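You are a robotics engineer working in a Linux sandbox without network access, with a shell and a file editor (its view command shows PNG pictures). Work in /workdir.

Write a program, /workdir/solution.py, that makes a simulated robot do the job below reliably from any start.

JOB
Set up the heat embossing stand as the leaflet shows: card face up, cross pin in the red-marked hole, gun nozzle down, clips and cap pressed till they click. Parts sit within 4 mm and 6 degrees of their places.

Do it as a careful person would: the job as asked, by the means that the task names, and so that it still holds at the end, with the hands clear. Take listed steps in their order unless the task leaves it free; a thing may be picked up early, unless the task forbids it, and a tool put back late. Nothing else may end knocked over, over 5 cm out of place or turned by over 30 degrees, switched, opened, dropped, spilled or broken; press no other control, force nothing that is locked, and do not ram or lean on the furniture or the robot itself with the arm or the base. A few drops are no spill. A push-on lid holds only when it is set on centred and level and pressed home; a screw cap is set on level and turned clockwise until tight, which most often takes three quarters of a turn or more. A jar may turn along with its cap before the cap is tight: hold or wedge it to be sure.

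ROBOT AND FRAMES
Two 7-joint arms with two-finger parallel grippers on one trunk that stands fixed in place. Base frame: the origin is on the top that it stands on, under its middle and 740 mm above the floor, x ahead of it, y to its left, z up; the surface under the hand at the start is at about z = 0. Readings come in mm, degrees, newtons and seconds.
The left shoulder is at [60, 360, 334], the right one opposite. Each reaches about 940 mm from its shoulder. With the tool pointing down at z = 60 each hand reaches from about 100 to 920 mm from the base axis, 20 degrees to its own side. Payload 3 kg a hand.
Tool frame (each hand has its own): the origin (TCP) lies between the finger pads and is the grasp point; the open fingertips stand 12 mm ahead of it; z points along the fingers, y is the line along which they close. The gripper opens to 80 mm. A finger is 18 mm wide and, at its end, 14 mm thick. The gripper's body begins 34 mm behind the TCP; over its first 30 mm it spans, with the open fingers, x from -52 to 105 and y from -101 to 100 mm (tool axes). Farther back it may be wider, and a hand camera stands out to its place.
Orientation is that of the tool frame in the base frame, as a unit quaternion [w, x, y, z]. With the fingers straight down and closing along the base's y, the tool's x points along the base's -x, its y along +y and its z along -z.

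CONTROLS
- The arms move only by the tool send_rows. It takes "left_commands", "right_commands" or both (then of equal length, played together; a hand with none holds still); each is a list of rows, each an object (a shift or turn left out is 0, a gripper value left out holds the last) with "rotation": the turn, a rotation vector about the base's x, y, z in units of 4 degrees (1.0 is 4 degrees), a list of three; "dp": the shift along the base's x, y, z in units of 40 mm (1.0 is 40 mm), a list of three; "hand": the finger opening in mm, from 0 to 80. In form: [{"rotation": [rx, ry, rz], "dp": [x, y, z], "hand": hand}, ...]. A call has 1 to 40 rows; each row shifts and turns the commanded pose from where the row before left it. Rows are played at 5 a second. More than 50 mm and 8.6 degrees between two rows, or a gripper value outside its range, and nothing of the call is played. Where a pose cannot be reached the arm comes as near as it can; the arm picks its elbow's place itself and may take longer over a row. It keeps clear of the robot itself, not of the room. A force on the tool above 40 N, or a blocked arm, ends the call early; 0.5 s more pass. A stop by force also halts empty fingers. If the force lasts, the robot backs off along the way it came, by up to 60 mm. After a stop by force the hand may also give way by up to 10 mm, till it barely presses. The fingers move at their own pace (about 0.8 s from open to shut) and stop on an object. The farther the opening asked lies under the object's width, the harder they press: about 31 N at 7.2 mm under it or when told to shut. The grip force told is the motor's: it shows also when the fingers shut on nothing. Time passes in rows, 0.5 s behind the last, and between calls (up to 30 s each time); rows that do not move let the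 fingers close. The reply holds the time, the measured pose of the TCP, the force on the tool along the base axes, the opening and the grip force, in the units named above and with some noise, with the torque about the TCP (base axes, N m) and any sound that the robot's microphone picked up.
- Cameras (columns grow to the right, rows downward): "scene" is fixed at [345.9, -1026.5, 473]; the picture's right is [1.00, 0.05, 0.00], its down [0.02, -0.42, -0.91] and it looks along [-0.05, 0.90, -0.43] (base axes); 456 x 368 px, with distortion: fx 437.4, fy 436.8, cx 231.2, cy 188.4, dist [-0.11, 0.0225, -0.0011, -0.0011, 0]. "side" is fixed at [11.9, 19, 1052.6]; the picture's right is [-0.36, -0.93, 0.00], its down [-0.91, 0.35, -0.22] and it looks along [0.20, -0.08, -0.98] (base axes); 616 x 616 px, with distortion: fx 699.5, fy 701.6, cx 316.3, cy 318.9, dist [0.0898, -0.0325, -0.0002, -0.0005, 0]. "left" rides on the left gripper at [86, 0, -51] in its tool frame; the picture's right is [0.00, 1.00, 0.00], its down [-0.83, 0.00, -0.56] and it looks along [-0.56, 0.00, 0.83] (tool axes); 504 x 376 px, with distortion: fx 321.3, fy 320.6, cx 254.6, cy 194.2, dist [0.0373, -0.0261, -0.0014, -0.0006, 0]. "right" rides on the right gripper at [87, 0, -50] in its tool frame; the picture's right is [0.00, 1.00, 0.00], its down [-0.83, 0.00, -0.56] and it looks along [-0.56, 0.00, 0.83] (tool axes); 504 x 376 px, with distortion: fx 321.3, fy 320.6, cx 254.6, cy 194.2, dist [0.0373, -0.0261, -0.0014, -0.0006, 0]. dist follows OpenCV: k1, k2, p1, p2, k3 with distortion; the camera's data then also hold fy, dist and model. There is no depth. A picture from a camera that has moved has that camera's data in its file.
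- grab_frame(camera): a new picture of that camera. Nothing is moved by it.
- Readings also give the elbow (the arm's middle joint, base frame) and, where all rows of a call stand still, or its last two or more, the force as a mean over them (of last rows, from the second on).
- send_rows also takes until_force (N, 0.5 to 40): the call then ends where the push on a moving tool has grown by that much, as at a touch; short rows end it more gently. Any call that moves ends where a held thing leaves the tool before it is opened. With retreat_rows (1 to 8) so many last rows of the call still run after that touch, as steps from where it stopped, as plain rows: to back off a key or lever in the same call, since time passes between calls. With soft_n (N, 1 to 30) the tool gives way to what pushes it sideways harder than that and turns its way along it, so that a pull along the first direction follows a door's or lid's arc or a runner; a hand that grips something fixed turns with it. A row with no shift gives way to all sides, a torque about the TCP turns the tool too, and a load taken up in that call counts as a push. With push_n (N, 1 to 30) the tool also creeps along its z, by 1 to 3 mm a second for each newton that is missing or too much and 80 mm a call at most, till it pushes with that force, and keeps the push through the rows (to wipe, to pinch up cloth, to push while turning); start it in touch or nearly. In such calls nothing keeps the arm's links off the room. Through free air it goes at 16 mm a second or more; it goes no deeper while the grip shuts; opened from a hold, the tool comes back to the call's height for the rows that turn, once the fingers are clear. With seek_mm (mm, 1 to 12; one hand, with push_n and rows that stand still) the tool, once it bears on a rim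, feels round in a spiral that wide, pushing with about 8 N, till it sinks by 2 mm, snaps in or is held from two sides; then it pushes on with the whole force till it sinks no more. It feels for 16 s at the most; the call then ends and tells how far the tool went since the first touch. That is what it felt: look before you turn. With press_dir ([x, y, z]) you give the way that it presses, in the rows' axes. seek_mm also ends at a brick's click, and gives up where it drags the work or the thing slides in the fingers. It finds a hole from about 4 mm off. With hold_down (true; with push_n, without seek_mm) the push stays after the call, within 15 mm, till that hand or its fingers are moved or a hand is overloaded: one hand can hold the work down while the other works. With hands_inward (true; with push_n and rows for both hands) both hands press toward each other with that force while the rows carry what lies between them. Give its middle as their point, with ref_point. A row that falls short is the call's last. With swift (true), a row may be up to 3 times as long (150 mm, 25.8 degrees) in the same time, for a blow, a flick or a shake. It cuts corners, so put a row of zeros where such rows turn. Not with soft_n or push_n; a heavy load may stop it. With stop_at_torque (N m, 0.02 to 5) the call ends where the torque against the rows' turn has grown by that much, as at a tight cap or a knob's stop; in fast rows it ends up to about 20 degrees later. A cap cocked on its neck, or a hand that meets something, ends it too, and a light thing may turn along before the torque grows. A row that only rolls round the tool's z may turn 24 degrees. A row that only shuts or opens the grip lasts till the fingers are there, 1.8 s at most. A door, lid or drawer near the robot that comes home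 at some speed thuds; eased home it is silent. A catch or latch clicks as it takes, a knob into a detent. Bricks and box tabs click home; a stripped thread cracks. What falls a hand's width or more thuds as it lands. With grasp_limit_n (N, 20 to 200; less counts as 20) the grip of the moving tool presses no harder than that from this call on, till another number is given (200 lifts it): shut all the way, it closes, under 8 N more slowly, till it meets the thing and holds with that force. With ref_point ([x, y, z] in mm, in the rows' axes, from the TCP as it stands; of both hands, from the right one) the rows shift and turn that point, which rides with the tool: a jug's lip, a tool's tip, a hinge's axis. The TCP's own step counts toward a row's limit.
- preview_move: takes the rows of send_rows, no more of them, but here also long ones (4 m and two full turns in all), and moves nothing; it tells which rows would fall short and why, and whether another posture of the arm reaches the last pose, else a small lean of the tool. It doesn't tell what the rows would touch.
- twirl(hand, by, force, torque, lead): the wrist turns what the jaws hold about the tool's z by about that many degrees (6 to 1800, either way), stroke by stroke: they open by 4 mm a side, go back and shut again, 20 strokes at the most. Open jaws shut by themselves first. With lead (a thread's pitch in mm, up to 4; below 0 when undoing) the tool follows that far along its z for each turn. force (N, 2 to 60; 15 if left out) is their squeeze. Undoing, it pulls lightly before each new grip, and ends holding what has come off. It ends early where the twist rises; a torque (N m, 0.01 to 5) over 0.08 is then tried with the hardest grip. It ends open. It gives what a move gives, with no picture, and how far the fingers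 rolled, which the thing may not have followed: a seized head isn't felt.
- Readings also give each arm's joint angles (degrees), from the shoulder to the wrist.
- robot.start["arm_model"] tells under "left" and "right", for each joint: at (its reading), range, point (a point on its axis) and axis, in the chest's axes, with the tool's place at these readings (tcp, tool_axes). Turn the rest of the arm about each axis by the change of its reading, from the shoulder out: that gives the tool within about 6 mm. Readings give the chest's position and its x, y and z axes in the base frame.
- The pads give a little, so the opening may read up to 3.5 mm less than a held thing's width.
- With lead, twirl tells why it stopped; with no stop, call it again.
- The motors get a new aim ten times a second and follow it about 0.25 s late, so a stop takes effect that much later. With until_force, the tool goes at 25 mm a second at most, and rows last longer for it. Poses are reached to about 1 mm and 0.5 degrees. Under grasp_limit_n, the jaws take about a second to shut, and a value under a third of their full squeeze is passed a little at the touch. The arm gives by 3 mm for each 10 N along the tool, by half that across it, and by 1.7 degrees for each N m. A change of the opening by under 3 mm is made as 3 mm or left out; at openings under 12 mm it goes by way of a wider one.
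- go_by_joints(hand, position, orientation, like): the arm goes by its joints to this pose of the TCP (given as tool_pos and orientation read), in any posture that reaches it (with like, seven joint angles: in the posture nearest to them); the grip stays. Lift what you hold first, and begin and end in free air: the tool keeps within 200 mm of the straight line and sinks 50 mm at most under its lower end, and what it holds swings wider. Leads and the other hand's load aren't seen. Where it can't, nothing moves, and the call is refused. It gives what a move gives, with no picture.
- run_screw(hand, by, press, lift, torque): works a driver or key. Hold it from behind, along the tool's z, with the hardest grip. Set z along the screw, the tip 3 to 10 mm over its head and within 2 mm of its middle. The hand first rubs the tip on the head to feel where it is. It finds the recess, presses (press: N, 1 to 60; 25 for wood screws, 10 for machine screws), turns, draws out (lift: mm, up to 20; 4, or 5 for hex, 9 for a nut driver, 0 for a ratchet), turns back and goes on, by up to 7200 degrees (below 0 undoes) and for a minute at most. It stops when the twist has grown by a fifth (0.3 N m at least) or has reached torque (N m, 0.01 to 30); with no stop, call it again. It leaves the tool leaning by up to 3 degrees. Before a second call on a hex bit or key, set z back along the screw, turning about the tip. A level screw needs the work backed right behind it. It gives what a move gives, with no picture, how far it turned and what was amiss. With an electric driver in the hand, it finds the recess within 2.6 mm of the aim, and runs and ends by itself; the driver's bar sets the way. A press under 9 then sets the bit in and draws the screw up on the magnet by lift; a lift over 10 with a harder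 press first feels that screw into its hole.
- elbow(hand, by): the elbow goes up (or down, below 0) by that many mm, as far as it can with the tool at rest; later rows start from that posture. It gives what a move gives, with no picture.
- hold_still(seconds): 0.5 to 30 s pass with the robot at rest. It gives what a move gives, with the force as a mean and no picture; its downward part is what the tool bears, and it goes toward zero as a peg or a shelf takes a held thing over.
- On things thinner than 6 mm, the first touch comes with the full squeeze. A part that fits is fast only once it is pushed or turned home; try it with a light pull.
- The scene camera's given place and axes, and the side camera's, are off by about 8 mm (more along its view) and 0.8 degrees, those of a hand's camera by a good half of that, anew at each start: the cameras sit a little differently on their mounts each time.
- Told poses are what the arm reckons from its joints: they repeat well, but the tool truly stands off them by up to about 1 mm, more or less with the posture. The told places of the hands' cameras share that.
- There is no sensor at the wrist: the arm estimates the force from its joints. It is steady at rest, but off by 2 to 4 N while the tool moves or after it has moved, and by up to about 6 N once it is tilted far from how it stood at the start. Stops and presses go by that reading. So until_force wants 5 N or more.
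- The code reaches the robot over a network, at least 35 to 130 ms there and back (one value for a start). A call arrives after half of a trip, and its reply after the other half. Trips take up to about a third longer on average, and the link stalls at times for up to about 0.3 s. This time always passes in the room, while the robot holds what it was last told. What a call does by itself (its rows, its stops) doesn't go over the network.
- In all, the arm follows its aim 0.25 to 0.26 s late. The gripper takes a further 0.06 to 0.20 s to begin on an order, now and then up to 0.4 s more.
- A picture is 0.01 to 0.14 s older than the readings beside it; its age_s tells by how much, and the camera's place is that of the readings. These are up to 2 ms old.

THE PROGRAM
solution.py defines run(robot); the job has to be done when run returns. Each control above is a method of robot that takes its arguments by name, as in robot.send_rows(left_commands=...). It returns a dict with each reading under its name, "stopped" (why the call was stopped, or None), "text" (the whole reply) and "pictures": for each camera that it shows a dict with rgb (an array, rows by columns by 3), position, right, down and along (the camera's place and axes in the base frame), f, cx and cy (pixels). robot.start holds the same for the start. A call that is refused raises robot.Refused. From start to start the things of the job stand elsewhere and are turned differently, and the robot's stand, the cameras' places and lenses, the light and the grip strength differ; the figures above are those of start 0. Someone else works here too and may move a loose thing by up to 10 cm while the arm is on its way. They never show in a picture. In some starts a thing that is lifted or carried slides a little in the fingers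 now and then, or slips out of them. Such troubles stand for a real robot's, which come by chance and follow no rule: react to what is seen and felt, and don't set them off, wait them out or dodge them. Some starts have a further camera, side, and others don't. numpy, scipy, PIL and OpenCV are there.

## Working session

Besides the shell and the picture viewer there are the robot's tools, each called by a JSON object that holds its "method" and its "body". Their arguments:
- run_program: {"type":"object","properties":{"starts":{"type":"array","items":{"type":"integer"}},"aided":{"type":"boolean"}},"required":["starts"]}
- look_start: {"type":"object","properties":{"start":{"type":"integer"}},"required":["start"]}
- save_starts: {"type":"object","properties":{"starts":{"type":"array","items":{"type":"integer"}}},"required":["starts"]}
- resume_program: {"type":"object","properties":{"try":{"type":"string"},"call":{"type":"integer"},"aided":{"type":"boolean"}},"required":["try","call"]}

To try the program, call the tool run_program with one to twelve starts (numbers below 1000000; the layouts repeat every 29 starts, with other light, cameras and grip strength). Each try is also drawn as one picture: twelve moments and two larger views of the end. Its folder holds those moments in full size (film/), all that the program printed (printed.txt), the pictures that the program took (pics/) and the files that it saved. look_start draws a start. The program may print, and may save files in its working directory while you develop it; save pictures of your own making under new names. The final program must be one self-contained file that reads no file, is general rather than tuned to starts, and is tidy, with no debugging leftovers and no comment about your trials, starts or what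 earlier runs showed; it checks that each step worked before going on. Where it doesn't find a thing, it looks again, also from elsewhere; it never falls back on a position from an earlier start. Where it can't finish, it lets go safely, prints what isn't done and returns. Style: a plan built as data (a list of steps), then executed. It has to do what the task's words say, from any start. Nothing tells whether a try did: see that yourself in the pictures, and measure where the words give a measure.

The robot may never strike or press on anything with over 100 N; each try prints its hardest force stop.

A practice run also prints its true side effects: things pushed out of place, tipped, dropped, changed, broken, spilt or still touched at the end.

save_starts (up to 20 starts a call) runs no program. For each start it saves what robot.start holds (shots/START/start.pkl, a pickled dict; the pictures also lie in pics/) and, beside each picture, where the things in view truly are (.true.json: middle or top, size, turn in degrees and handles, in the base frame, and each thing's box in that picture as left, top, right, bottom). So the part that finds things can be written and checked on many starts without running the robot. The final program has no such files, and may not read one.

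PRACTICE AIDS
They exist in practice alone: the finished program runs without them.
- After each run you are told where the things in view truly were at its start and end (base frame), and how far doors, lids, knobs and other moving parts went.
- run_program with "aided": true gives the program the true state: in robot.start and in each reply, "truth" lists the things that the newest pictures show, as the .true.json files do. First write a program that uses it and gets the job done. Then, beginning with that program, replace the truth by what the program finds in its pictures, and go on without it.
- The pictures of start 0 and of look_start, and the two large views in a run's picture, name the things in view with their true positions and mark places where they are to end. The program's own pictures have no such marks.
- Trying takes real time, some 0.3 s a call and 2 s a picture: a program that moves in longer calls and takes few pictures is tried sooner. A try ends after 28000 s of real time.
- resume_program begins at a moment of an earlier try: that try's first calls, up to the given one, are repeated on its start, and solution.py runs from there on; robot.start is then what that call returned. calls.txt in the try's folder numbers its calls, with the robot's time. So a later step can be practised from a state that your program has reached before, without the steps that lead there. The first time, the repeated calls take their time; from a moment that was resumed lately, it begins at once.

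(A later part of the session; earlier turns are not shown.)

```bash
cd /workdir && cat src/c_vision.py src/d_finding.py
```

```text
# ---------------------------------------------------------------- pictures

PAINTS = {"purple": (94, 78, 98), "wood": (136, 117, 88), "black": (49, 46, 47), "slate": (63, 63, 64),
          "steel": (112, 104, 106), "silver": (123, 120, 124), "white": (150, 144, 141),
          "red": (122, 45, 40), "copper": (135, 78, 60), "orange": (145, 88, 48),
          "gold": (150, 118, 62), "teal": (60, 112, 117)}


def hues(colours):
    """Two opponent hues and the brightness, all as logarithms."""
    red, green, blue = np.moveaxis(np.log(np.asarray(colours, np.float32) + 8), -1, 0)
    return np.stack([red - green, green - blue, (red + green + blue) / 3], -1)


def lookup(image, pixels):
    pixels = np.asarray(pixels, np.float32)
    return cv2.remap(image, pixels[..., 0], pixels[..., 1], cv2.INTER_LINEAR, borderMode=cv2.BORDER_REPLICATE)


@dataclass(eq=False)
class Mount:
    """How a hand camera truly sits, in the frame that it is told to have."""
    pose: np.ndarray = field(default_factory=lambda: np.eye(4))


class View:
    """One picture of a hand camera."""

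    def __init__(self, picture, gap, mount):
        self.image = picture["rgb"].astype(np.float32)
        axes = np.transpose([picture["right"], picture["down"], picture["along"]])
        self.told = frame(Rotation.from_matrix(axes).as_matrix(), picture["position"])
        self.focal = np.array([picture["f"], picture.get("fy", picture["f"])])
        self.centre = np.array([picture["cx"], picture["cy"]])
        self.lens = picture.get("dist", [0] * 5)
        self.tool, self.gap, self.mount = self.told @ inverse(CAMERA), gap, mount
        self.fingers = Body(fingers(gap + 3.5), self.tool)

    @property
    def camera(self):
        return self.told @ self.mount.pose

    @property
    def eye(self):
        return self.camera[:3, 3]

    def scale(self, point):
        """Pixels for each mm at a point."""
        return self.focal[0] / max(distance(self.eye, point), 80)

    def project(self, points):
        """The pixels of points, and whether they lie within the picture."""
        x, y, depth = np.moveaxis(carry(inverse(self.camera), points), -1, 0)
        x, y = x / np.maximum(depth, 1), y / np.maximum(depth, 1)
        k1, k2, p1, p2, k3 = self.lens
        square = np.minimum(x * x + y * y, 1.5)
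        scale = 1 + square * (k1 + square * (k2 + square * k3))
        pixels = np.stack([x * scale + 2 * p1 * x * y + p2 * (square + 2 * x * x),
                           y * scale + 2 * p2 * x * y + p1 * (square + 2 * y * y)], -1) * self.focal + self.centre
        size = np.array(self.image.shape[1::-1])
        return pixels, (depth > 25) & (square < 1.5) & ((pixels > 3) & (pixels < size - 4)).all(-1)

    def sees(self, points, body=None, others=()):
        """Which points are in the picture and hidden neither by their own body nor by others."""
        eye = self.eye
        seen = self.project(points)[1]
        if not seen.any():
            return seen
        seen &= ~self.fingers.hides(points, eye, 1.0)
        if body:
            seen &= ~body.hides(points, eye, -0.2)
        for other in others:
            ray = unit(other.middle - eye)
            if distance(points - eye, (points - eye) @ ray[:, None] * ray).min() < 1.6 * other.shape.radius:
                seen &= ~other.hides(points, eye, -0.1)
        return seen

    @cached_property
    def tones(self):
        """The hues of the picture, freed of the light that falls on the board and the table."""
        tones = hues(cv2.GaussianBlur(self.image, (0, 0), 0.8))
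        purple, wood = hues(PAINTS["purple"]), hues(PAINTS["wood"])
        cast = np.zeros(3)
        for width in (0.2, 0.12):
            masks = [distance(tones[..., :2] - cast[:2], paint[:2]) < width for paint in (purple, wood)]
            light = np.where(masks[0][..., None], tones - purple, tones - wood)
            ground = masks[0] | masks[1]
            if ground.mean() > 0.03:
                cast = np.median(light[ground], 0)
        ground &= tones[..., 2] > cast[2] + purple[2] - 0.6
        small = cv2.resize(np.dstack([light - cast, np.ones(ground.shape)]) * ground[..., None], None,
                           fx=0.125, fy=0.125, interpolation=cv2.INTER_AREA)
        small = cv2.resize(cv2.GaussianBlur(small, (0, 0), 3), ground.shape[::-1])
        return (tones - cast - small[..., :3] / (small[..., 3:] + 0.03)).astype(np.float32)

    @cached_property
    def paints(self):
        """For each paint, how much every pixel looks like it."""
        found = {}
        for name, colour in PAINTS.items():
            tone = hues(colour)
            spread = 0.09 + 0.16 * np.hypot(*tone[:2])
            found[name] = 1 / (1 + np.square(np.square((self.tones - tone) / [spread, spread, 0.45]).sum(-1) / 2))
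        best = np.max([found[name] for name in ("gold", "copper", "red", "wood")], 0)
        for name in ("gold", "copper", "red"):
            found[name] *= found[name] / best
        return {name: image.astype(np.float32) for name, image in found.items()}

    def trace(self, points, tangents):
        """Pixels of edge points, their normals there, and pixels moved for each mm that a point moves."""
        pixels = self.project(points)[0]
        normals = unit(self.project(points + 0.1 * tangents)[0] - pixels)[:, ::-1] * [1, -1]
        across = unit(np.cross(tangents, points - self.eye))
        return pixels, normals, across * dot(self.project(points + 0.1 * across)[0] - pixels, normals)[:, None] * 10

    def edges(self, body, others=()):
        """The points and tangents of the body's edges that show here, and what each counts."""
        points, tangents, outer = body.shape.contour(carry(inverse(body.pose), self.eye))
        points, tangents = carry(body.pose, points), tangents @ body.pose[:3, :3].T
        seen = self.sees(points, body, others)
        return points[seen], tangents[seen], np.where(outer, 1, 0.5)[seen]

    def search(self, pixels, normals, reach):
        """How far along its normal the best edge lies from each pixel, and how clear it is."""
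        steps = np.arange(-reach - 2, reach + 2.01, 0.5)
        line = pixels[:, None] + steps[:, None] * normals[:, None]
        along = normals[:, None, ::-1] * [1, -1]
        profile = sum(lookup(self.image, line + side * along) for side in (-1.2, 0, 1.2)) / 3
        window = (profile[:, 2:] + profile[:, 1:-1] + profile[:, :-2]) / 3
        contrast, steps = distance(window[:, 4:], window[:, :-4]), steps[4:-4]
        peaks = (contrast[:, 1:-1] >= contrast[:, 2:]) & (contrast[:, 1:-1] >= contrast[:, :-2])
        clearness = contrast[:, 1:-1] / np.sqrt(profile[:, 4:-4].mean(-1) + 10)
        best = np.argmax(peaks * np.tanh(clearness / SAT) * np.exp(-np.square(steps / reach)), 1)
        rows = np.arange(len(best))
        before, peak, after = (contrast[rows, best + k] for k in range(3))
        offsets = steps[best] + np.clip(0.25 * (before - after) / np.minimum(before - 2 * peak + after, -1e-6),
                                        -0.25, 0.25)
        return offsets, peaks[rows, best] * np.clip((clearness[rows, best] - 0.5) / 1.5, 0, 1)


# ---------------------------------------------------------------- fitting edges

MODEL_ERROR = 0.35
SAT = 3


def levers(points, slopes, pivot):
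    """Pixels that edge points move for each mm of shift and each degree of turn about a pivot."""
    return np.c_[slopes, np.radians(np.cross(points - pivot, slopes))]


def solve(rows, offsets, weights, prior, done, scale):
    """The robust least-squares step; prior holds the inverse spreads, done the way gone so far."""
    step = np.zeros(rows.shape[1])
    stiffness = prior.T @ prior
    for widen in (3, 2, 1.4, 1, 1):
        weighted = rows.T * weights / (1 + np.square((offsets - rows @ step) / (scale * widen)))
        step = np.linalg.solve(weighted @ rows + stiffness, weighted @ offsets - stiffness @ done)
    return step


def fit(body, views, spread, others=(), reach=6, axes=np.eye(3), pivot=None):
    """Move a body onto the edges in the views; spread says how far it may shift and turn."""
    pivot = body.middle if pivot is None else pivot
    prior = np.kron(np.eye(2), axes.T) * (2 / np.array(spread, float))[:, None]
    done = np.zeros(6)
    for span in (reach, reach, reach / 2, 0.7, 0.3):
        columns = []
        for view in views:
            points, tangents, counts = view.edges(body, others)
            if len(points):
                scale = view.scale(body.middle)
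                spots, normals, slopes = view.trace(points, tangents)
                offsets, clear = view.search(spots, normals, round(1.6 + span * scale))
                noise = np.hypot(0.95, MODEL_ERROR * scale)
                columns.append((levers(points, slopes, pivot) / noise, offsets / noise, clear * counts))
        if not columns:
            break
        step = solve(*map(np.concatenate, zip(*columns)), prior, done, 0.5 + span / 5)
        body = body.moved(shift(step[:3]) @ turn(step[3:], pivot))
        pivot, done = pivot + step[:3], done + step
    return body


def paint_share(view, points, paints):
    """How well each point shows its paint."""
    pixels = view.project(points)[0][None]
    return sum((lookup(view.paints[paint], pixels)[0] * (paints == paint) for paint in set(paints)), 0 * pixels[0, :, 0])


def agreement(body, views, others=()):
    """How well the views bear out the body's edges and its paints, from 0 to 1."""
    edges = expected = 0
    shares, shown = np.zeros((2, len(body.points)))
    skin, paints = body.points, body.shape.skin[1]
    for view in views:
        points, tangents, counts = view.edges(body, others)
        if len(points):
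            noise = 1.2 * np.hypot(0.95, MODEL_ERROR * view.scale(body.middle))
            offsets, clear = view.search(*view.trace(points, tangents)[:2], round(noise + 1))
            edges += counts @ (clear * np.exp(-np.square(offsets / noise)))
            expected += counts.sum()
            seen = view.sees(skin, body, others) & (paints != "")
            if seen.any():
                shares[seen] += paint_share(view, skin[seen], paints[seen])
                shown += seen
    worst = min((shares[paints == paint].sum() + 1.5) / (shown[paints == paint].sum() + 5) for paint in set(paints))
    return edges / (expected + 4) * min(1, worst / 0.3) ** 0.5


# ---------------------------------------------------------------- calibrating the hand cameras

def pad_edges(gap):
    """Edges of the dark finger pads in the tool frame: points, tangents, and directions into the pad."""
    run = np.linspace(0, 1, 8)[:, None]
    found = []
    for side in (1, -1):
        corner = (PAD_CORNER + gap / 2 * Y) * [1, side, 1]
        found += [(corner - (1 + 6 * run) * side * Y, side * Y, -Z), (corner - (1 + 8 * run) * Z, Z, -side * Y)]
    return [np.vstack([np.broadcast_to(edge[k], (8, 3)) for edge in found]) for k in range(3)]


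def finger_view(views):
    """A view in which the fingers stay and their changing background is averaged away."""
    view = View.__new__(View)
    view.__dict__.update(views[0].__dict__)
    view.image = np.median([each.image for each in views], 0).astype(np.float32)
    return view


def find_fingers(view):
    """Shift the camera's mount till the pads lie where the picture shows them."""
    points, _, inward = pad_edges(view.gap)
    brightness = np.log(cv2.GaussianBlur(view.image.mean(-1), (0, 0), 1.2) + 10)
    for step, count in ((1, 20), (0.25, 6)):
        shifts = step * np.array(list(itertools.product(range(-count, count + 1), repeat=3)))
        score = 0
        for point, into in zip(points, inward):
            outside, inside = (lookup(brightness, view.project(
                carry(view.tool, point + side * step * into) - shifts @ view.camera[:3, :3].T)[0].reshape(-1, 2 * count + 1, 2))
                for side in (-1, 1))
            score = score + np.minimum(outside - inside, 0.8).ravel()
        view.mount.pose = view.mount.pose @ shift(shifts[np.argmax(score)])


def calibrate(base, views):
    """Fit the base and the mounts of the cameras together; the finger pads anchor each mount."""
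    mounts = list({view.mount: None for view in views})
    pads = [finger_view([view for view in views if view.mount is mount]) for mount in mounts]
    prior = np.diag([0.01, 0.01, 0.01, 50, 50, 0.01] + ([0.1] * 3 + [2] * 3) * len(mounts))
    done = np.zeros(len(prior))
    for pixels in (10, 7, 5, 3, 2, 2):
        columns = []
        for view in views + pads:
            if view in pads:
                points, tangents, _ = pad_edges(view.gap)
                points, tangents, counts = carry(view.tool, points), tangents @ view.tool[:3, :3].T, 20
            else:
                points, tangents, counts = view.edges(base)
            if len(points):
                spots, normals, slopes = view.trace(points, tangents)
                offsets, clear = view.search(spots, normals, min(pixels, 3) if view in pads else pixels)
                rows = np.zeros((len(points), len(mounts) + 1, 6))
                rows[:, 0] = levers(points, slopes, base.middle) * (view not in pads)
                rows[:, 1 + mounts.index(view.mount)] = -levers(points, slopes, view.eye) @ np.kron(
                    np.eye(2), view.camera[:3, :3])
                columns.append((rows.reshape(len(points), -1), offsets, clear * counts))
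        step = solve(*map(np.concatenate, zip(*columns)), prior, done, 0.2 + pixels / 6)
        done += step
        base = base.moved(shift(step[:3]) @ turn(step[3:6], base.middle))
        for mount, change in zip(mounts, step[6:].reshape(-1, 6)):
            mount.pose = mount.pose @ shift(change[:3]) @ turn(change[3:])
    return base


# ---------------------------------------------------------------- finding things

CELL = 3
WORKTOP = (np.array([30, -620]), np.array([690, 540]))


def floor_height(floors, points):
    """The height of the table, the board or the base's plate under each point."""
    heights = np.zeros(len(points))
    for floor in floors:
        plate = floor.shape.prisms[0]
        within = (np.abs(carry(inverse(floor.pose), points)[:, :2]) < plate.half[:2]).all(1)
        heights[within] = np.maximum(heights[within], floor.pose[2, 3] + plate.heights[1])
    return heights


def set_on(floors, body):
    points = body.points
    return body.moved(shift(Z * np.max(floor_height(floors, points) - points[:, 2])))


def seen_from_above(views, region, height, paints):
    """Maps of how much the level at this height looks like each paint, and the map's points."""
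    x, y = np.meshgrid(*(np.arange(low, high, CELL) for low, high in zip(*region)), indexing="ij")
    points = np.dstack([x, y, np.full(x.shape, height)]).astype(float)
    maps, total = {paint: 0 for paint in paints}, 1e-3
    for view in views:
        pixels, seen = view.project(points)
        if seen.any():
            seen[seen] = view.sees(points[seen])
            weight = seen * unit(view.eye - points)[..., 2] ** 6
            total = total + weight
            for paint in paints:
                maps[paint] = maps[paint] + weight * lookup(view.paints[paint], pixels)
    return {paint: np.float32(image / total + 0 * x) for paint, image in maps.items()}, points


def stencil(body):
    """For each paint, a filter that answers to the body's look from above."""
    count = int(np.abs(body.points[:, :2]).max() / CELL) + 4
    x, y = np.meshgrid(*[np.arange(-count, count + 1.0) * CELL] * 2, indexing="ij")
    back = inverse(body.pose)
    below, eye = carry(back, np.c_[x.ravel(), y.ravel(), np.full(x.size, -300)]), carry(back, 1e6 * Z)
    shown = np.full(x.size, "-", object)
    for prism in sorted(body.shape.prisms, key=lambda p: carry(body.pose, p.middle + p.half[2] * Z)[2]):
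        shown[prism.hides(below, eye, 0.35 * prism.bevel)] = prism.paint
    shown = shown.reshape(x.shape)
    inside = shown != "-"
    rim = cv2.dilate(np.uint8(inside), np.ones((7, 7), np.uint8)) > cv2.dilate(np.uint8(inside), None)
    return {paint: np.float32((shown == paint) / inside.sum() - 0.6 * (shown == paint).sum() / inside.sum() * rim / rim.sum())
            for paint in set(shown[inside]) - {None}}


def likely_places(shape, lean, yaws, views, region=WORKTOP, others=(), count=4):
    """The bodies of this shape, leaning so and about at the board's height, that best match by colour."""
    body = Body(shape, turn(lean * Y) @ shift(-shape.middle))
    body = body.moved(shift(Z * (6 - body.points[:, 2].min())))
    widest = max(shape.prisms, key=lambda p: p.half[0] * p.half[1])
    height = max(carry(body.pose, widest.middle + end * widest.half[2] * Z)[2] for end in (1, -1))
    maps, points = seen_from_above(views, region, height, {p.paint for p in shape.prisms} - {None})
    scores = np.array([sum(cv2.filter2D(maps[paint], -1, kernel, borderType=cv2.BORDER_REPLICATE)
                           for paint, kernel in stencil(body.moved(turn(yaw * Z))).items()) for yaw in yaws])
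    for other in others:
        gaps = other.gap(points.reshape(-1, 3) * [1, 1, 0] + other.middle * Z)
        scores[:, gaps.reshape(points.shape[:2]) < 8] = -1
    found = []
    for _ in range(count):
        k, i, j = np.unravel_index(np.argmax(scores), scores.shape)
        found.append(body.moved(shift(points[i, j] * [1, 1, 0]) @ turn(yaws[k] * Z)))
        alike = np.abs((yaws - yaws[k] + 180) % 360 - 180) < 50
        scores[np.ix_(alike, np.abs(np.arange(scores.shape[1]) - i) < 6, np.abs(np.arange(scores.shape[2]) - j) < 6)] = -1
    return found


def measure(guess, leans, views, floors, others, reach=6):
    """The best explanation of the views near a guess, resting flat if that will do, and its score."""
    def levelled(body):
        axis = body.pose[:3, 2]
        rest = np.radians(min(leans, key=lambda lean: abs(lean - angle(axis, Z))))
        wanted = np.cos(rest) * Z + np.sin(rest) * unit(axis * [1, 1, 0] + 1e-6 * X)
        return body.moved(turn(swing(axis, wanted), body.middle))

    def rated(body, spread, reach, bonus=0):
        body = fit(body, views, spread, others, reach)
        if set_on(floors, body).middle[2] > body.middle[2] + 0.5:
            body = fit(set_on(floors, body), views, (6, 6, 0.01, 0.01, 0.01, 5), others, 4)
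        return body, agreement(body, views, others) * (1 + bonus)

    views = [view for view in views if view.project(guess.middle)[1]]
    views = sorted(views, key=lambda view: distance(view.eye, guess.middle))[:5]
    free = (8, 8, 8, 15, 15, 15)
    found = [rated(guess, free, reach)]
    flat = set_on(floors, levelled(guess))
    drop = flat.points[:, 2].min() - floor_height(floors, flat.points)
    if drop.max() > 3 and found[0][1] > 0.2:
        downhill = unit((flat.points[drop > 3].mean(0) - flat.middle) * [1, 1, 0])
        for tilt in np.array([0.5, 1]) * min(35, 900 / guess.shape.radius):
            found.append(rated(set_on(floors, flat.moved(turn(tilt * np.cross(Z, downhill), flat.middle))), free, reach))
    level = levelled(max(found, key=lambda each: each[1])[0])
    found.append(rated(level, (3, 3, 3, 0.01, 0.01, 5), 3, 0.04))
    found.append(rated(set_on(floors, level), (3, 3, 0.01, 0.01, 0.01, 5), 3, 0.08))
    return max(found, key=lambda each: each[1])


def search(shape, leans, views, floors, others, region=WORKTOP):
    """The best match for a shape anywhere in the region, and its score."""
    found, things = [(None, 0)], [other for other in others if other not in floors]
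    for lean in leans:
        plain = lean % 180 == 0 and all(prism.round for prism in shape.prisms)
        yaws = np.arange(0, 360, 360 if plain else min(15, 500 / shape.radius))
        for guess in likely_places(shape, lean, yaws, views, region, things, 5):
            body, score = measure(set_on(floors, guess), leans, views, floors, others, 8)
            if all(thing.gap(body.middle[None]) > 2 for thing in things):
                found.append((body, score))
    return max(found, key=lambda each: each[1])
```

```bash
cd /workdir && cat src/e_arm.py src/f_scene.py
```

```text
# ---------------------------------------------------------------- moving an arm

def posture(side, tools):
    """For tool poses, about how an arm with its elbow up stands: its reach and its three wrist joints."""
    shoulder, axis = np.array([60, 360 * side, 334]), tools[..., :3, 2]
    flange = wrist = tools[..., :3, 3] - 212 * axis
    for _ in range(4):
        out, reach = unit(wrist - shoulder), distance(wrist, shoulder)
        normal = unit(np.cross(Z, out))
        droop = (np.arccos(np.clip((reach ** 2 + 47600) / (786 * reach), -1, 1)) + 0.21)[..., None]
        forearm = np.cos(droop) * out - np.sin(droop) * np.cross(out, normal)
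        back = unit(dot(forearm, axis)[..., None] * axis - forearm + 0.7 * np.cross(normal, axis))
        wrist = flange + 88 * back
    spin = side * np.degrees(np.arctan2(dot(back, tools[..., :3, 1]), dot(back, tools[..., :3, 0])))
    bend = np.degrees(np.arctan2(-dot(forearm, back), dot(forearm, axis)))
    return reach, angle(np.cross(axis, back), normal), bend, (spin + 225) % 360 - 180


def strain(value, easy, limit):
    """Nothing while a value is easy, rising to one at its limit, and endless beyond."""
    share = np.maximum((value - easy) / (limit - easy), 0)
    return np.where(share > 1, np.inf, share ** 2)


def awkwardness(side, tools):
    reach, roll, bend, spin = posture(side, tools)
    clearance = distance(carry(tools, -110 * Z)[..., :2], np.array([60, -360 * side]))
    return (2 * strain(clearance, 280, 140) + 2 * strain(reach, 560, 705) + 3 * strain(reach, 380, 250)
            + 2 * strain(roll, 40, 150) + 3 * strain(bend, 25, -24) + strain(np.abs(spin), 0, 156)
            + 2 * strain(angle(tools[..., :3, 2], -Z), 0, 100))


def line(start, end, length=45, degrees=8, twist=0):
    """Poses from start to end in even steps, with so many whole extra turns about the tool's z."""
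    bow = swing(start[:3, 2], end[:3, 2])
    roll = turn_between(turn(bow) @ start, end) @ end[:3, 2] + 360 * twist
    count = int(max(distance(start[:3, 3], end[:3, 3]) / length, np.hypot(np.linalg.norm(bow), roll) / degrees)) + 1
    return [frame((turn(share * bow) @ start @ turn(share * roll * Z))[:3, :3],
                  start[:3, 3] + share * (end[:3, 3] - start[:3, 3])) for share in np.arange(1, count + 1) / count]


def sweep(side, start, end):
    """The line from start to end that keeps the last joint of the wrist within its range."""
    def excursion(poses):
        return np.abs(np.unwrap(posture(side, np.array([start] + poses))[3], period=360)).max()

    return min((line(start, end, twist=twist) for twist in (0, 1, -1)), key=excursion)


def backed(tool, length):
    return tool @ shift(-length * Z)


def near(a, b, length, degrees):
    return distance(a[:3, 3], b[:3, 3]) < length and np.linalg.norm(turn_between(a, b)) < degrees


class Arm:
    """One arm with its hand and camera."""

    def __init__(self, robot, name):
        self.robot, self.name, self.side = robot, name, SIDES[name]
        self.mount, self.load, self.clicks, self.shunned = Mount(), None, 0, []
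        self.parking = frame(DOWN[:3, :3], [480, 420 * self.side, 480])
        self.bias, self.looks = np.zeros(3), 0
        self.read(robot.start)
        self.view(robot.start)

    def read(self, reply):
        w, x, y, z = reply[self.name + "_orientation"]
        self.pose = frame(Rotation.from_quat([x, y, z, w]).as_matrix(), reply[self.name + "_tool_pos"] + self.bias)
        self.gap = reply[self.name + "_finger_gap"]
        self.joints = reply[self.name + "_joint angles"]
        return reply

    def view(self, reply):
        """The reply's picture; its place also shows the bias of the tool's told position."""
        view = View(reply["pictures"][self.name], self.gap, self.mount)
        self.looks += 1
        change = (view.tool[:3, 3] - self.pose[:3, 3]) / self.looks
        self.bias, self.pose = self.bias + change, shift(change) @ self.pose
        return view

    def look(self):
        self.send([{}] * 2)
        return self.view(self.robot.grab_frame(camera=self.name))

    def rows(self, poses):
        return [{"dp": ((b[:3, 3] - a[:3, 3]) / 40).tolist(), "rotation": (turn_between(a, b) / 4).tolist()}
                for a, b in zip([self.pose] + poses, poses)]

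    def send(self, rows, **options):
        """Play rows; tell whether the call was stopped."""
        try:
            reply = self.read(self.robot.send_rows(**{self.name + "_commands": rows}, **options))
        except self.robot.Refused as refusal:
            raise Trouble(f"the {self.name} arm refused a move ({refusal})") from refusal
        self.clicks += any(sound in str(reply.get("heard")) for sound in ("snap", "click"))
        if self.load and self.gap < self.load.kind.width - 6:
            part, self.load = self.load, None
            part.last_seen, part.body = self.pose[:3, 3], None
            raise Trouble(f"the {part.name} has left the fingers")
        return reply["stopped"] is not None

    def reaches(self, poses):
        """Whether the arm can follow these poses from where it is."""
        rows = self.rows(poses[::-len(poses) // 39][::-1])
        try:
            reply = self.robot.preview_move(**{self.name + "_commands": rows})
        except self.robot.Refused:
            return False
        return not any("would fall short" in key for key in reply)

    def follow(self, poses, opening=None):
        """Go through free air."""
        rows = self.rows(poses)
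        if opening:
            rows[0]["hand"] = float(opening)
        for first in range(0, len(rows), 40):
            if self.send(rows[first:first + 40]):
                raise Trouble(f"the {self.name} arm was stopped on its way")
        if not near(self.pose, poses[-1], 4, 2) and near(self.pose, poses[-1], 30, 10):
            self.send(self.rows(line(self.pose, poses[-1], 10)) + [{}])
        if not near(self.pose, poses[-1], 6, 3):
            raise Trouble(f"the {self.name} arm fell short")

    def settle(self, pose, tip):
        """Come to rest at a pose close by, as exactly as the arm can at this point of the tool's frame."""
        for within in np.arange(0.4, 0.9, 0.07):
            if near(self.pose @ shift(tip), pose @ shift(tip), within, within):
                return
            rows = self.rows(line(self.pose, pose, 10, 3))
            self.send(rows + [{}])

    def feel(self, pose, step=2.0, force=7):
        """Go straight toward a pose till something is touched; tell whether it was."""
        return self.send(self.rows(line(self.pose, pose, max(step, distance(self.pose[:3, 3], pose[:3, 3]) / 39))),
                         until_force=force)

    def wiggle(self, axes):
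        """Bear lightly along the third axis and circle a little, so that a part held up on a rim drops in."""
        pressed = shift(2 * axes[:, 2]) @ self.pose
        self.send(self.rows([shift(radius * axes @ [np.cos(phase), np.sin(phase), 0])
                             @ turn(0.6 * radius * np.sin(1.5 * phase) * axes[:, 2], pressed[:3, 3]) @ pressed
                             for radius in (0.7, 1.4) for phase in np.arange(10) * np.pi / 5] + [pressed]),
                  until_force=20)

    def press(self, direction, step=1.0):
        """Push along a direction till a click is heard or the force stops the arm, then ease off."""
        start, clicks = self.pose, self.clicks
        for depth in np.arange(2 * step, 24, 2 * step):
            if self.send([{"dp": (step / 40 * direction).tolist()}] * 2):
                return
            if self.clicks > clicks:
                break
        lead = depth - (self.pose[:3, 3] - start[:3, 3]) @ direction
        self.send([{"dp": (-lead / 40 * direction).tolist()}, {}])

    def open(self, opening):
        self.load = None
        self.send([{"hand": float(min(opening, 80))}] + [{}] * 2)

    def shut(self, squeeze=200):
        self.send([{"hand": 0.0}] + [{}] * 3, grasp_limit_n=squeeze)

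    def aimed(self, point, heading, tilt, length):
        """The tool pose that shows a point in the middle of the picture, from so far."""
        tool = turn(heading * Z) @ turn(tilt * Y) @ DOWN
        return shift(point - carry(tool @ CAMERA, length * Z)) @ tool


# ---------------------------------------------------------------- what is known of the worktop

FOUND = 0.36
STEADY = 0.06


@dataclass(eq=False)
class Part:
    """A thing of the kit, where it is, and the pictures taken since it came there."""
    name: str
    kind: Kind
    body: Body = None
    views: list = field(default_factory=list)
    in_hand: np.ndarray = None
    last_seen: np.ndarray = None
    place: "Place" = None
    clicked: bool = False
    sag: float = 0

    def lose(self):
        if self.body:
            self.last_seen = self.body.middle
        self.body, self.views = None, []


def redness(points, views, body):
    """How much redder than green these points of a body show; unseen ones count as faintly red."""
    points = carry(body.pose, points)
    seen = [lookup(view.image, view.project(points)[0][None])[0, view.sees(points, body)] for view in views]
    red, green, _ = np.vstack(seen + [[135, 100, 100]]).sum(0)
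    return np.log(red / green)


def patch(x, y, z):
    return np.array(list(itertools.product(x, y, z)), float)


def card_facing(body, views):
    """The card's pose with its copper hexagon toward its -y."""
    half = patch(range(-18, 19), range(-28, -9), [3])
    return max((Body(CARD, body.pose @ turn(spin * Z)) for spin in (0, 180)), key=lambda b: redness(half, views, b))


def red_band(body, views, height):
    return redness(patch([-10], range(-7, 8), np.arange(-2, 3) + height), views, body)


def column_facing(body, views):
    """The column's pose with its red band toward its -x."""
    return max((Body(COLUMN, body.pose @ turn(spin * Z)) for spin in (0, 90, 180, 270)),
               key=lambda b: max(red_band(b, views, height) for height in HOLES))


class Scene:
    """Both arms, the parts, and all else that is in the way."""

    def __init__(self, robot):
        self.arms = [Arm(robot, name) for name in SIDES]
        self.parts = {name: Part(name, kind) for key, kind in KINDS.items()
                      for name in (["first clip", "second clip"] if key == "clip" else [key])}
        self.base = Part("base", None)
        self.board, self.fixtures, self.walls, self.region = None, [TABLE], list(ROOM), WORKTOP
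        self.base_height = None

    @property
    def floors(self):
        return [self.board, self.base.body]

    def others(self, part=None):
        """The things on the board other than this part."""
        return [each.body for each in (self.base, *self.parts.values()) if each.body and each is not part]

    def obstacles(self, part=None):
        return self.walls + self.fixtures + self.others(part)

    def find_stand(self, views):
        """Find the board, the base and the leaflet, and calibrate the cameras on the base."""
        yaws = np.arange(-10, 10.1, 1)
        self.board = set_on([], likely_places(BOARD, 0, yaws, views, count=1)[0])
        base = calibrate(search(BASE, [0], views, [self.board], [])[0], views)
        if agreement(base, views) < 0.25:
            raise Trouble("the base was not found")
        self.base.body, self.base_height = base, base.pose[2, 3]
        self.board = fit(self.board, views, (8, 8, 0.01, 0.01, 0.01, 2), [base])
        foot = set_on([], likely_places(LEAFLET_FOOT, 0, yaws, views, count=1)[0])
        self.fixtures.append(self.board)
        self.walls.append(Body(LEAFLET, foot.pose @ turn(-LEAFLET_SLOPE * Y)))
        if foot.middle[0] > base.middle[0]:
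            self.region = (WORKTOP[0], np.array([foot.middle[0] + 10, WORKTOP[1][1]]))

    def find_at_start(self, part, views):
        """Find a part as it is laid out, and note the rest that it lies on."""
        if part.kind.rest is BLOCK:
            corners = self.board.points[:, :2]
            body, score = search(Shape(COLUMN.prisms + BLOCK.prisms), [0], views, [self.board], self.others(part),
                                 (corners.min(0) + 20, corners.max(0) - 20))
            self.note(part, body, score, views)
        if not part.body:
            self.find(part, views, [self.board], self.region)
        if part.body and part.kind.rest:
            pose = part.body.pose
            ahead = pose[:3, 0] if pose[2, 2] > 0.7 else pose[:3, 2]
            self.fixtures.append(Body(part.kind.rest, frame(
                turn(np.degrees(np.arctan2(ahead[1], ahead[0])) * Z)[:3, :3], [*pose[:2, 3], BOARD.bounds[1][2]])))

    def find(self, part, views, floors, region):
        others = self.others(part)
        self.note(part, *search(part.kind.shape, part.kind.leans, views, floors, others, region), views)

    def note(self, part, body, score, views):
        """Take a match for the part if it is good enough."""
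        facing = {CARD: card_facing, COLUMN: column_facing}.get(part.kind.shape, lambda body, views: body)
        part.body, part.views = (facing(body, views), list(views)) if score > FOUND else (None, [])

    def refine(self, part, view):
        """Measure a resting part anew with a closer view; forget its place if it is not there."""
        others = self.others(part)
        for views in (part.views + [view], [view]):
            body, _ = measure(part.body, part.kind.leans, views, self.floors, others, 5)
            if agreement(body, [view], others) > FOUND:
                part.body, part.views = body, views
                return
        part.lose()
        raise Trouble(f"the {part.name} is not where it was")

    def missing(self, view):
        """The loose parts that this view should show well and does not."""
        found = []
        for part in self.parts.values():
            if part.body and not part.place and distance(part.body.middle, view.eye) < 300:
                others, points = self.others(part), part.body.points
                if view.sees(points, None, others).mean() > 0.7:
                    if agreement(fit(part.body, [view], [4] * 6, others, 4), [view], others) < FOUND / 2:
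                        found.append(part)
        return found

    def confirm(self, part, view):
        """Measure a part that was just set down; it lies where it was left unless the view says otherwise."""
        others = self.others(part)
        stayed = fit(part.body, [view], (1.5, 1.5, 1, 2, 2, 2), others, 3)
        self.refine(part, view)
        if agreement(stayed, [view], others) > 0.85 * agreement(part.body, [view], others):
            part.body = stayed

    def displace(self, part, body):
        """Give a part a new pose; what is placed on it goes along."""
        motion, part.body = body.pose @ inverse(part.body.pose), body
        for guest in self.parts.values():
            if guest.place and guest.place.host is part:
                self.displace(guest, guest.body.moved(motion))

    def take_up_play(self, part, views):
        """Measure how a placed part sits within its play, and how far it sags toward the holder's ring."""
        kind, others = part.kind, self.others(part)
        seats = {sag: Body(kind.shape, part.place.goal @ turn(-sag * Y, 15 * Z)) for sag in kind.sags}
        fits = {sag: fit(seat, views, kind.play, others, 2, pivot=seat.pose[:3, 3]) for sag, seat in seats.items()}
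        part.sag = max(fits, key=lambda sag: agreement(fits[sag], views, others) - STEADY * abs(sag - part.sag))
        self.displace(part, fits[part.sag])

    def track(self, view):
        """Measure the stand again, so that it is known as this hand sees it now."""
        base = self.base.body.moved(shift((self.base_height - self.base.body.pose[2, 3]) * Z))
        self.displace(self.base, fit(base, [view], (1, 1, 0.7, 0.05, 0.05, 0.7), self.others(self.base), 3))
        for part in (self.parts["column"], self.parts["holder"]):
            if part.place:
                self.take_up_play(part, [view])

    def follow_load(self, arm):
        arm.load.body = Body(arm.load.kind.shape, arm.pose @ arm.load.in_hand)

    def measure_load(self, arm, view):
        """Measure how the part sits in the fingers, where it may have slid."""
        self.follow_load(arm)
        part, others = arm.load, self.others(arm.load)
        fits = [fit(part.body, [view], spread, others, reach, arm.pose[:3, :3], arm.pose[:3, 3])
                for spread, reach in (((1, 0.5, 0.7, 0.7, 2, 0.7), 3), ((5, 0.5, 5, 1, 10, 1), 8))]
        scores = np.array([agreement(body, [view], others) for body in fits]) * [1.1, 1]
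        part.body = fits[np.argmax(scores)]
        part.in_hand = inverse(arm.pose) @ part.body.pose
```

```bash
cd /workdir && cat src/g_planning.py
```

```text
# ---------------------------------------------------------------- planning grips and paths

STAND_OFF = 45
PLAY_TO_TAKE, PLAY_TO_LEAVE = 14, 8
HEADROOM = 14
MIDDLE = 370
REGRIP = 6


@dataclass(eq=False)
class Place:
    """Where a part goes: its pose on a host, and from how far it goes there along which of its own axes."""
    host: Part
    pose: np.ndarray
    travel: float = 15
    way: tuple = (0, 0, -1)
    clicks: bool = False
    slack: float = 1.8
    beyond: float = 2
    stride: float = 1.5
    leeway: float = 3.2

    @property
    def goal(self):
        return self.host.body.pose @ self.pose if self.host else self.pose

    @property
    def direction(self):
        return self.goal[:3, :3] @ self.way

    def holds(self, part):
        """Whether the part, as last measured, sits here."""
        off, middle, spins = inverse(self.goal) @ part.body.pose, part.kind.shape.middle, part.kind.spins
        spin = np.degrees(np.arctan2(off[1, 0], off[0, 0]))
        return (distance(carry(off, middle), middle) < self.leeway and angle(off[:3, 2], Z) < 3.5 + self.leeway / 2
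                and np.abs((spin - np.array(spins) + 180) % 360 - 180).min() < 5.1)

    def on_way(self, part):
        """Whether the part is somewhere on the last straight stretch to this place."""
        off = carry(inverse(self.goal) @ part.body.pose, part.kind.shape.middle) - part.kind.shape.middle
        return np.linalg.norm(np.cross(off, self.way)) < 8 and -self.travel < off @ self.way < 10


def resting_place(pose):
    return Place(None, pose, way=tuple(-pose[2, :3]))


@dataclass(eq=False)
class Leg:
    """One grip on a part: the arm, the tool's pose where it takes the part, and where it leaves it."""
    arm: Arm
    taking: np.ndarray
    leaving: np.ndarray
    grip: np.ndarray
    place: Place


def room(tools, points, needs, obstacles, enough=20):
    """For each tool pose, the room to spare round each point that rides on the tool, up to enough."""
    spots = carry(np.reshape(tools, (-1, 4, 4)), points).reshape(-1, 3)
    reach = enough + needs.max()
    gaps = np.full(len(spots), reach, float)
    for body in obstacles:
        close = body.close(spots, reach)
        if len(close):
            gaps[close] = np.minimum(gaps[close], body.gap(spots[close]))
    return gaps.reshape(-1, len(points)) - needs


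def crowding(tools, gap, obstacles):
    """For each tool pose, a cost for the hand's nearness to obstacles, endless where it would touch."""
    points, needs = hand_points(round(gap))
    costs = np.full(len(tools), np.inf)
    likely = np.flatnonzero(room(tools, points[::23], needs[::23], obstacles, 1).min(1) >= 0)
    for some in np.array_split(likely, len(likely) // 300 + 1):
        spare = room(tools[some], points, needs, obstacles, 8)
        costs[some] = np.where(spare.min(1) < 0, np.inf, strain(spare[:, needs > 2].min(1), 8, -1))
    return costs


def stances(scene, part, pose, play, lead):
    """For each arm and grip, the best tool pose at the part in this pose, and its cost.

    The hand must have room there, on its way off along the fingers, and where it is led in from.
    """
    kind = part.kind
    spins = np.array([turn(spin * Z) for spin in kind.spins])
    tools = pose @ spins @ np.array([grip for grip, _ in kind.grips])[:, None]
    costs = np.array([awkwardness(arm.side, tools) for arm in scene.arms])
    for cost, arm in zip(costs, scene.arms):
        for other, extra in [(backed(arm.pose, -STAND_OFF), -0.6)] + [(bad, 3) for bad in arm.shunned]:
            cost += extra * np.exp(-np.square((tools - other) / [0.5, 0.5, 0.5, 60]).sum((-1, -2)))
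    body = Body(kind.shape, pose)
    for moved, weight, more in ((tools, 1, [body]), (backed(tools, STAND_OFF / 2), 0.01, [body]),
                                (backed(tools, STAND_OFF), 0.01, [body]), (shift(lead) @ tools, 0.3, [])):
        usable = np.isfinite(costs).any(0)
        costs[:, usable] += weight * crowding(moved[usable], kind.width + play, scene.obstacles(part) + more)
    best = np.argmin(costs, 2)
    return costs.min(2), tools[np.arange(len(tools)), best]


def free_places(scene, part):
    """Ways to set a part down on the two emptiest spots of the board."""
    low, high = BOARD.bounds
    spots = carry(scene.board.pose, patch(np.arange(low[0] + 50, high[0] - 40, 15),
                                          np.arange(low[1] + 50, high[1] - 40, 15), [high[2]]))
    things = [body for body in scene.obstacles(part) if body not in (TABLE, scene.board)]
    space = np.min([body.gap(spots + 8 * Z) for body in things], 0).clip(0, 130)
    space += 0.25 * np.minimum(spots[:, 0], 330) - 0.05 * np.abs(spots[:, 1])
    places = []
    for _ in range(2):
        spot = spots[np.argmax(space)]
        space[distance(spots, spot) < 150] = -np.inf
        for lean in part.kind.leans:
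            for yaw in range(0, 360, 360 if lean == 0 and len(part.kind.spins) > 2 else 45):
                pose = shift(spot) @ turn(yaw * Z) @ turn(lean * Y) @ shift(-part.kind.shape.middle)
                body = set_on([scene.board], Body(part.kind.shape, pose))
                if min(thing.gap(body.points).min() for thing in things) > 10:
                    places.append(resting_place(body.pose))
    return places


def best_leg(scene, part, place):
    """The next grip that brings a part toward its place, by way of a free spot if need be."""
    def leaving(place):
        return stances(scene, part, place.goal, PLAY_TO_LEAVE, -place.travel * place.direction)

    def joint(a, b):
        return a[0] + b[0] + [cost for _, cost in part.kind.grips]

    start, end = stances(scene, part, part.body.pose, PLAY_TO_TAKE, 20 * Z), leaving(place)
    options = [(joint(start, end), end, place)]
    if options[0][0].min() > REGRIP:
        spots = {spot: leaving(spot) for spot in free_places(scene, part)}
        last = {spot: joint(there, end).min() + REGRIP for spot, there in spots.items()}
        for spot, there in spots.items():
            rest = min([last[spot]] + [joint(there, spots[other]).min() + REGRIP + last[other] for other in spots])
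            options.append((joint(start, there) + rest, there, spot))
    costs, there, place = min(options, key=lambda option: option[0].min())
    if np.isinf(costs.min()):
        raise Trouble(f"no grip on the {part.name} leaves the hand enough room")
    index = np.unravel_index(np.argmin(costs), costs.shape)
    return Leg(scene.arms[index[0]], start[1][index], there[1][index], part.kind.grips[index[1]][0], place)


def upright(tool):
    return turn(swing(tool[:3, 2], -Z), tool[:3, 3]) @ tool


def through(poses, length=45):
    return [pose for a, b in zip(poses, poses[1:]) for pose in line(a, b, length)]


def crossing(side, start, end, pull, erect):
    """Poses from start to end, pulled toward the middle of the worktop and with the hand erect if asked."""
    poses = sweep(side, start, end)
    if erect:
        poses = line(start, upright(start)) + sweep(side, upright(start), upright(end)) + line(upright(end), end)
    shares = pull * np.sin(np.pi * np.arange(1, len(poses) + 1) / len(poses))
    return [shift(share * (MIDDLE - carry(pose, -110 * Z)[0]) * X) @ pose for share, pose in zip(shares, poses)]


def routes(scene, arm, start, end, gap, part=None, in_hand=None):
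    """Paths up, across and down, each as low as the things on the way allow, the straighter ones first."""
    hand = points, needs = hand_points(round(gap))
    if part:
        load = carry(in_hand, part.kind.shape.skin[0])
        points, needs = np.vstack([points, load]), np.r_[needs, [3] * len(load)]
    obstacles, things = scene.obstacles(part), scene.fixtures + scene.others(part)
    direct = line(start, end, 8, 3)
    if len(direct) < 4 and room(direct, points, needs, obstacles).min() >= 0:
        yield line(start, end)
    least = min(0, room([start, end], *hand, obstacles).min()) - 1.5
    for erect, pull in itertools.product((False, True), (0, 0.5, 1)):
        for height in np.arange(min(start[2, 3], end[2, 3]), 500, 20):
            up, over = (shift(max(height - pose[2, 3], 0) * Z) @ pose for pose in (start, end))
            across = [up] + crossing(arm.side, up, over, pull, erect)
            if room(across, points, needs, things).min() < HEADROOM:
                continue
            probes = through(across, 16)
            if (room(probes, points, needs, things).min() >= HEADROOM
                    and room(probes, points, needs, scene.walls).min() >= least):
                if room(line(start, up, 8) + line(over, end, 8), *hand, obstacles).min() >= least:
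                    yield through([start] + across + [end])
                break
```

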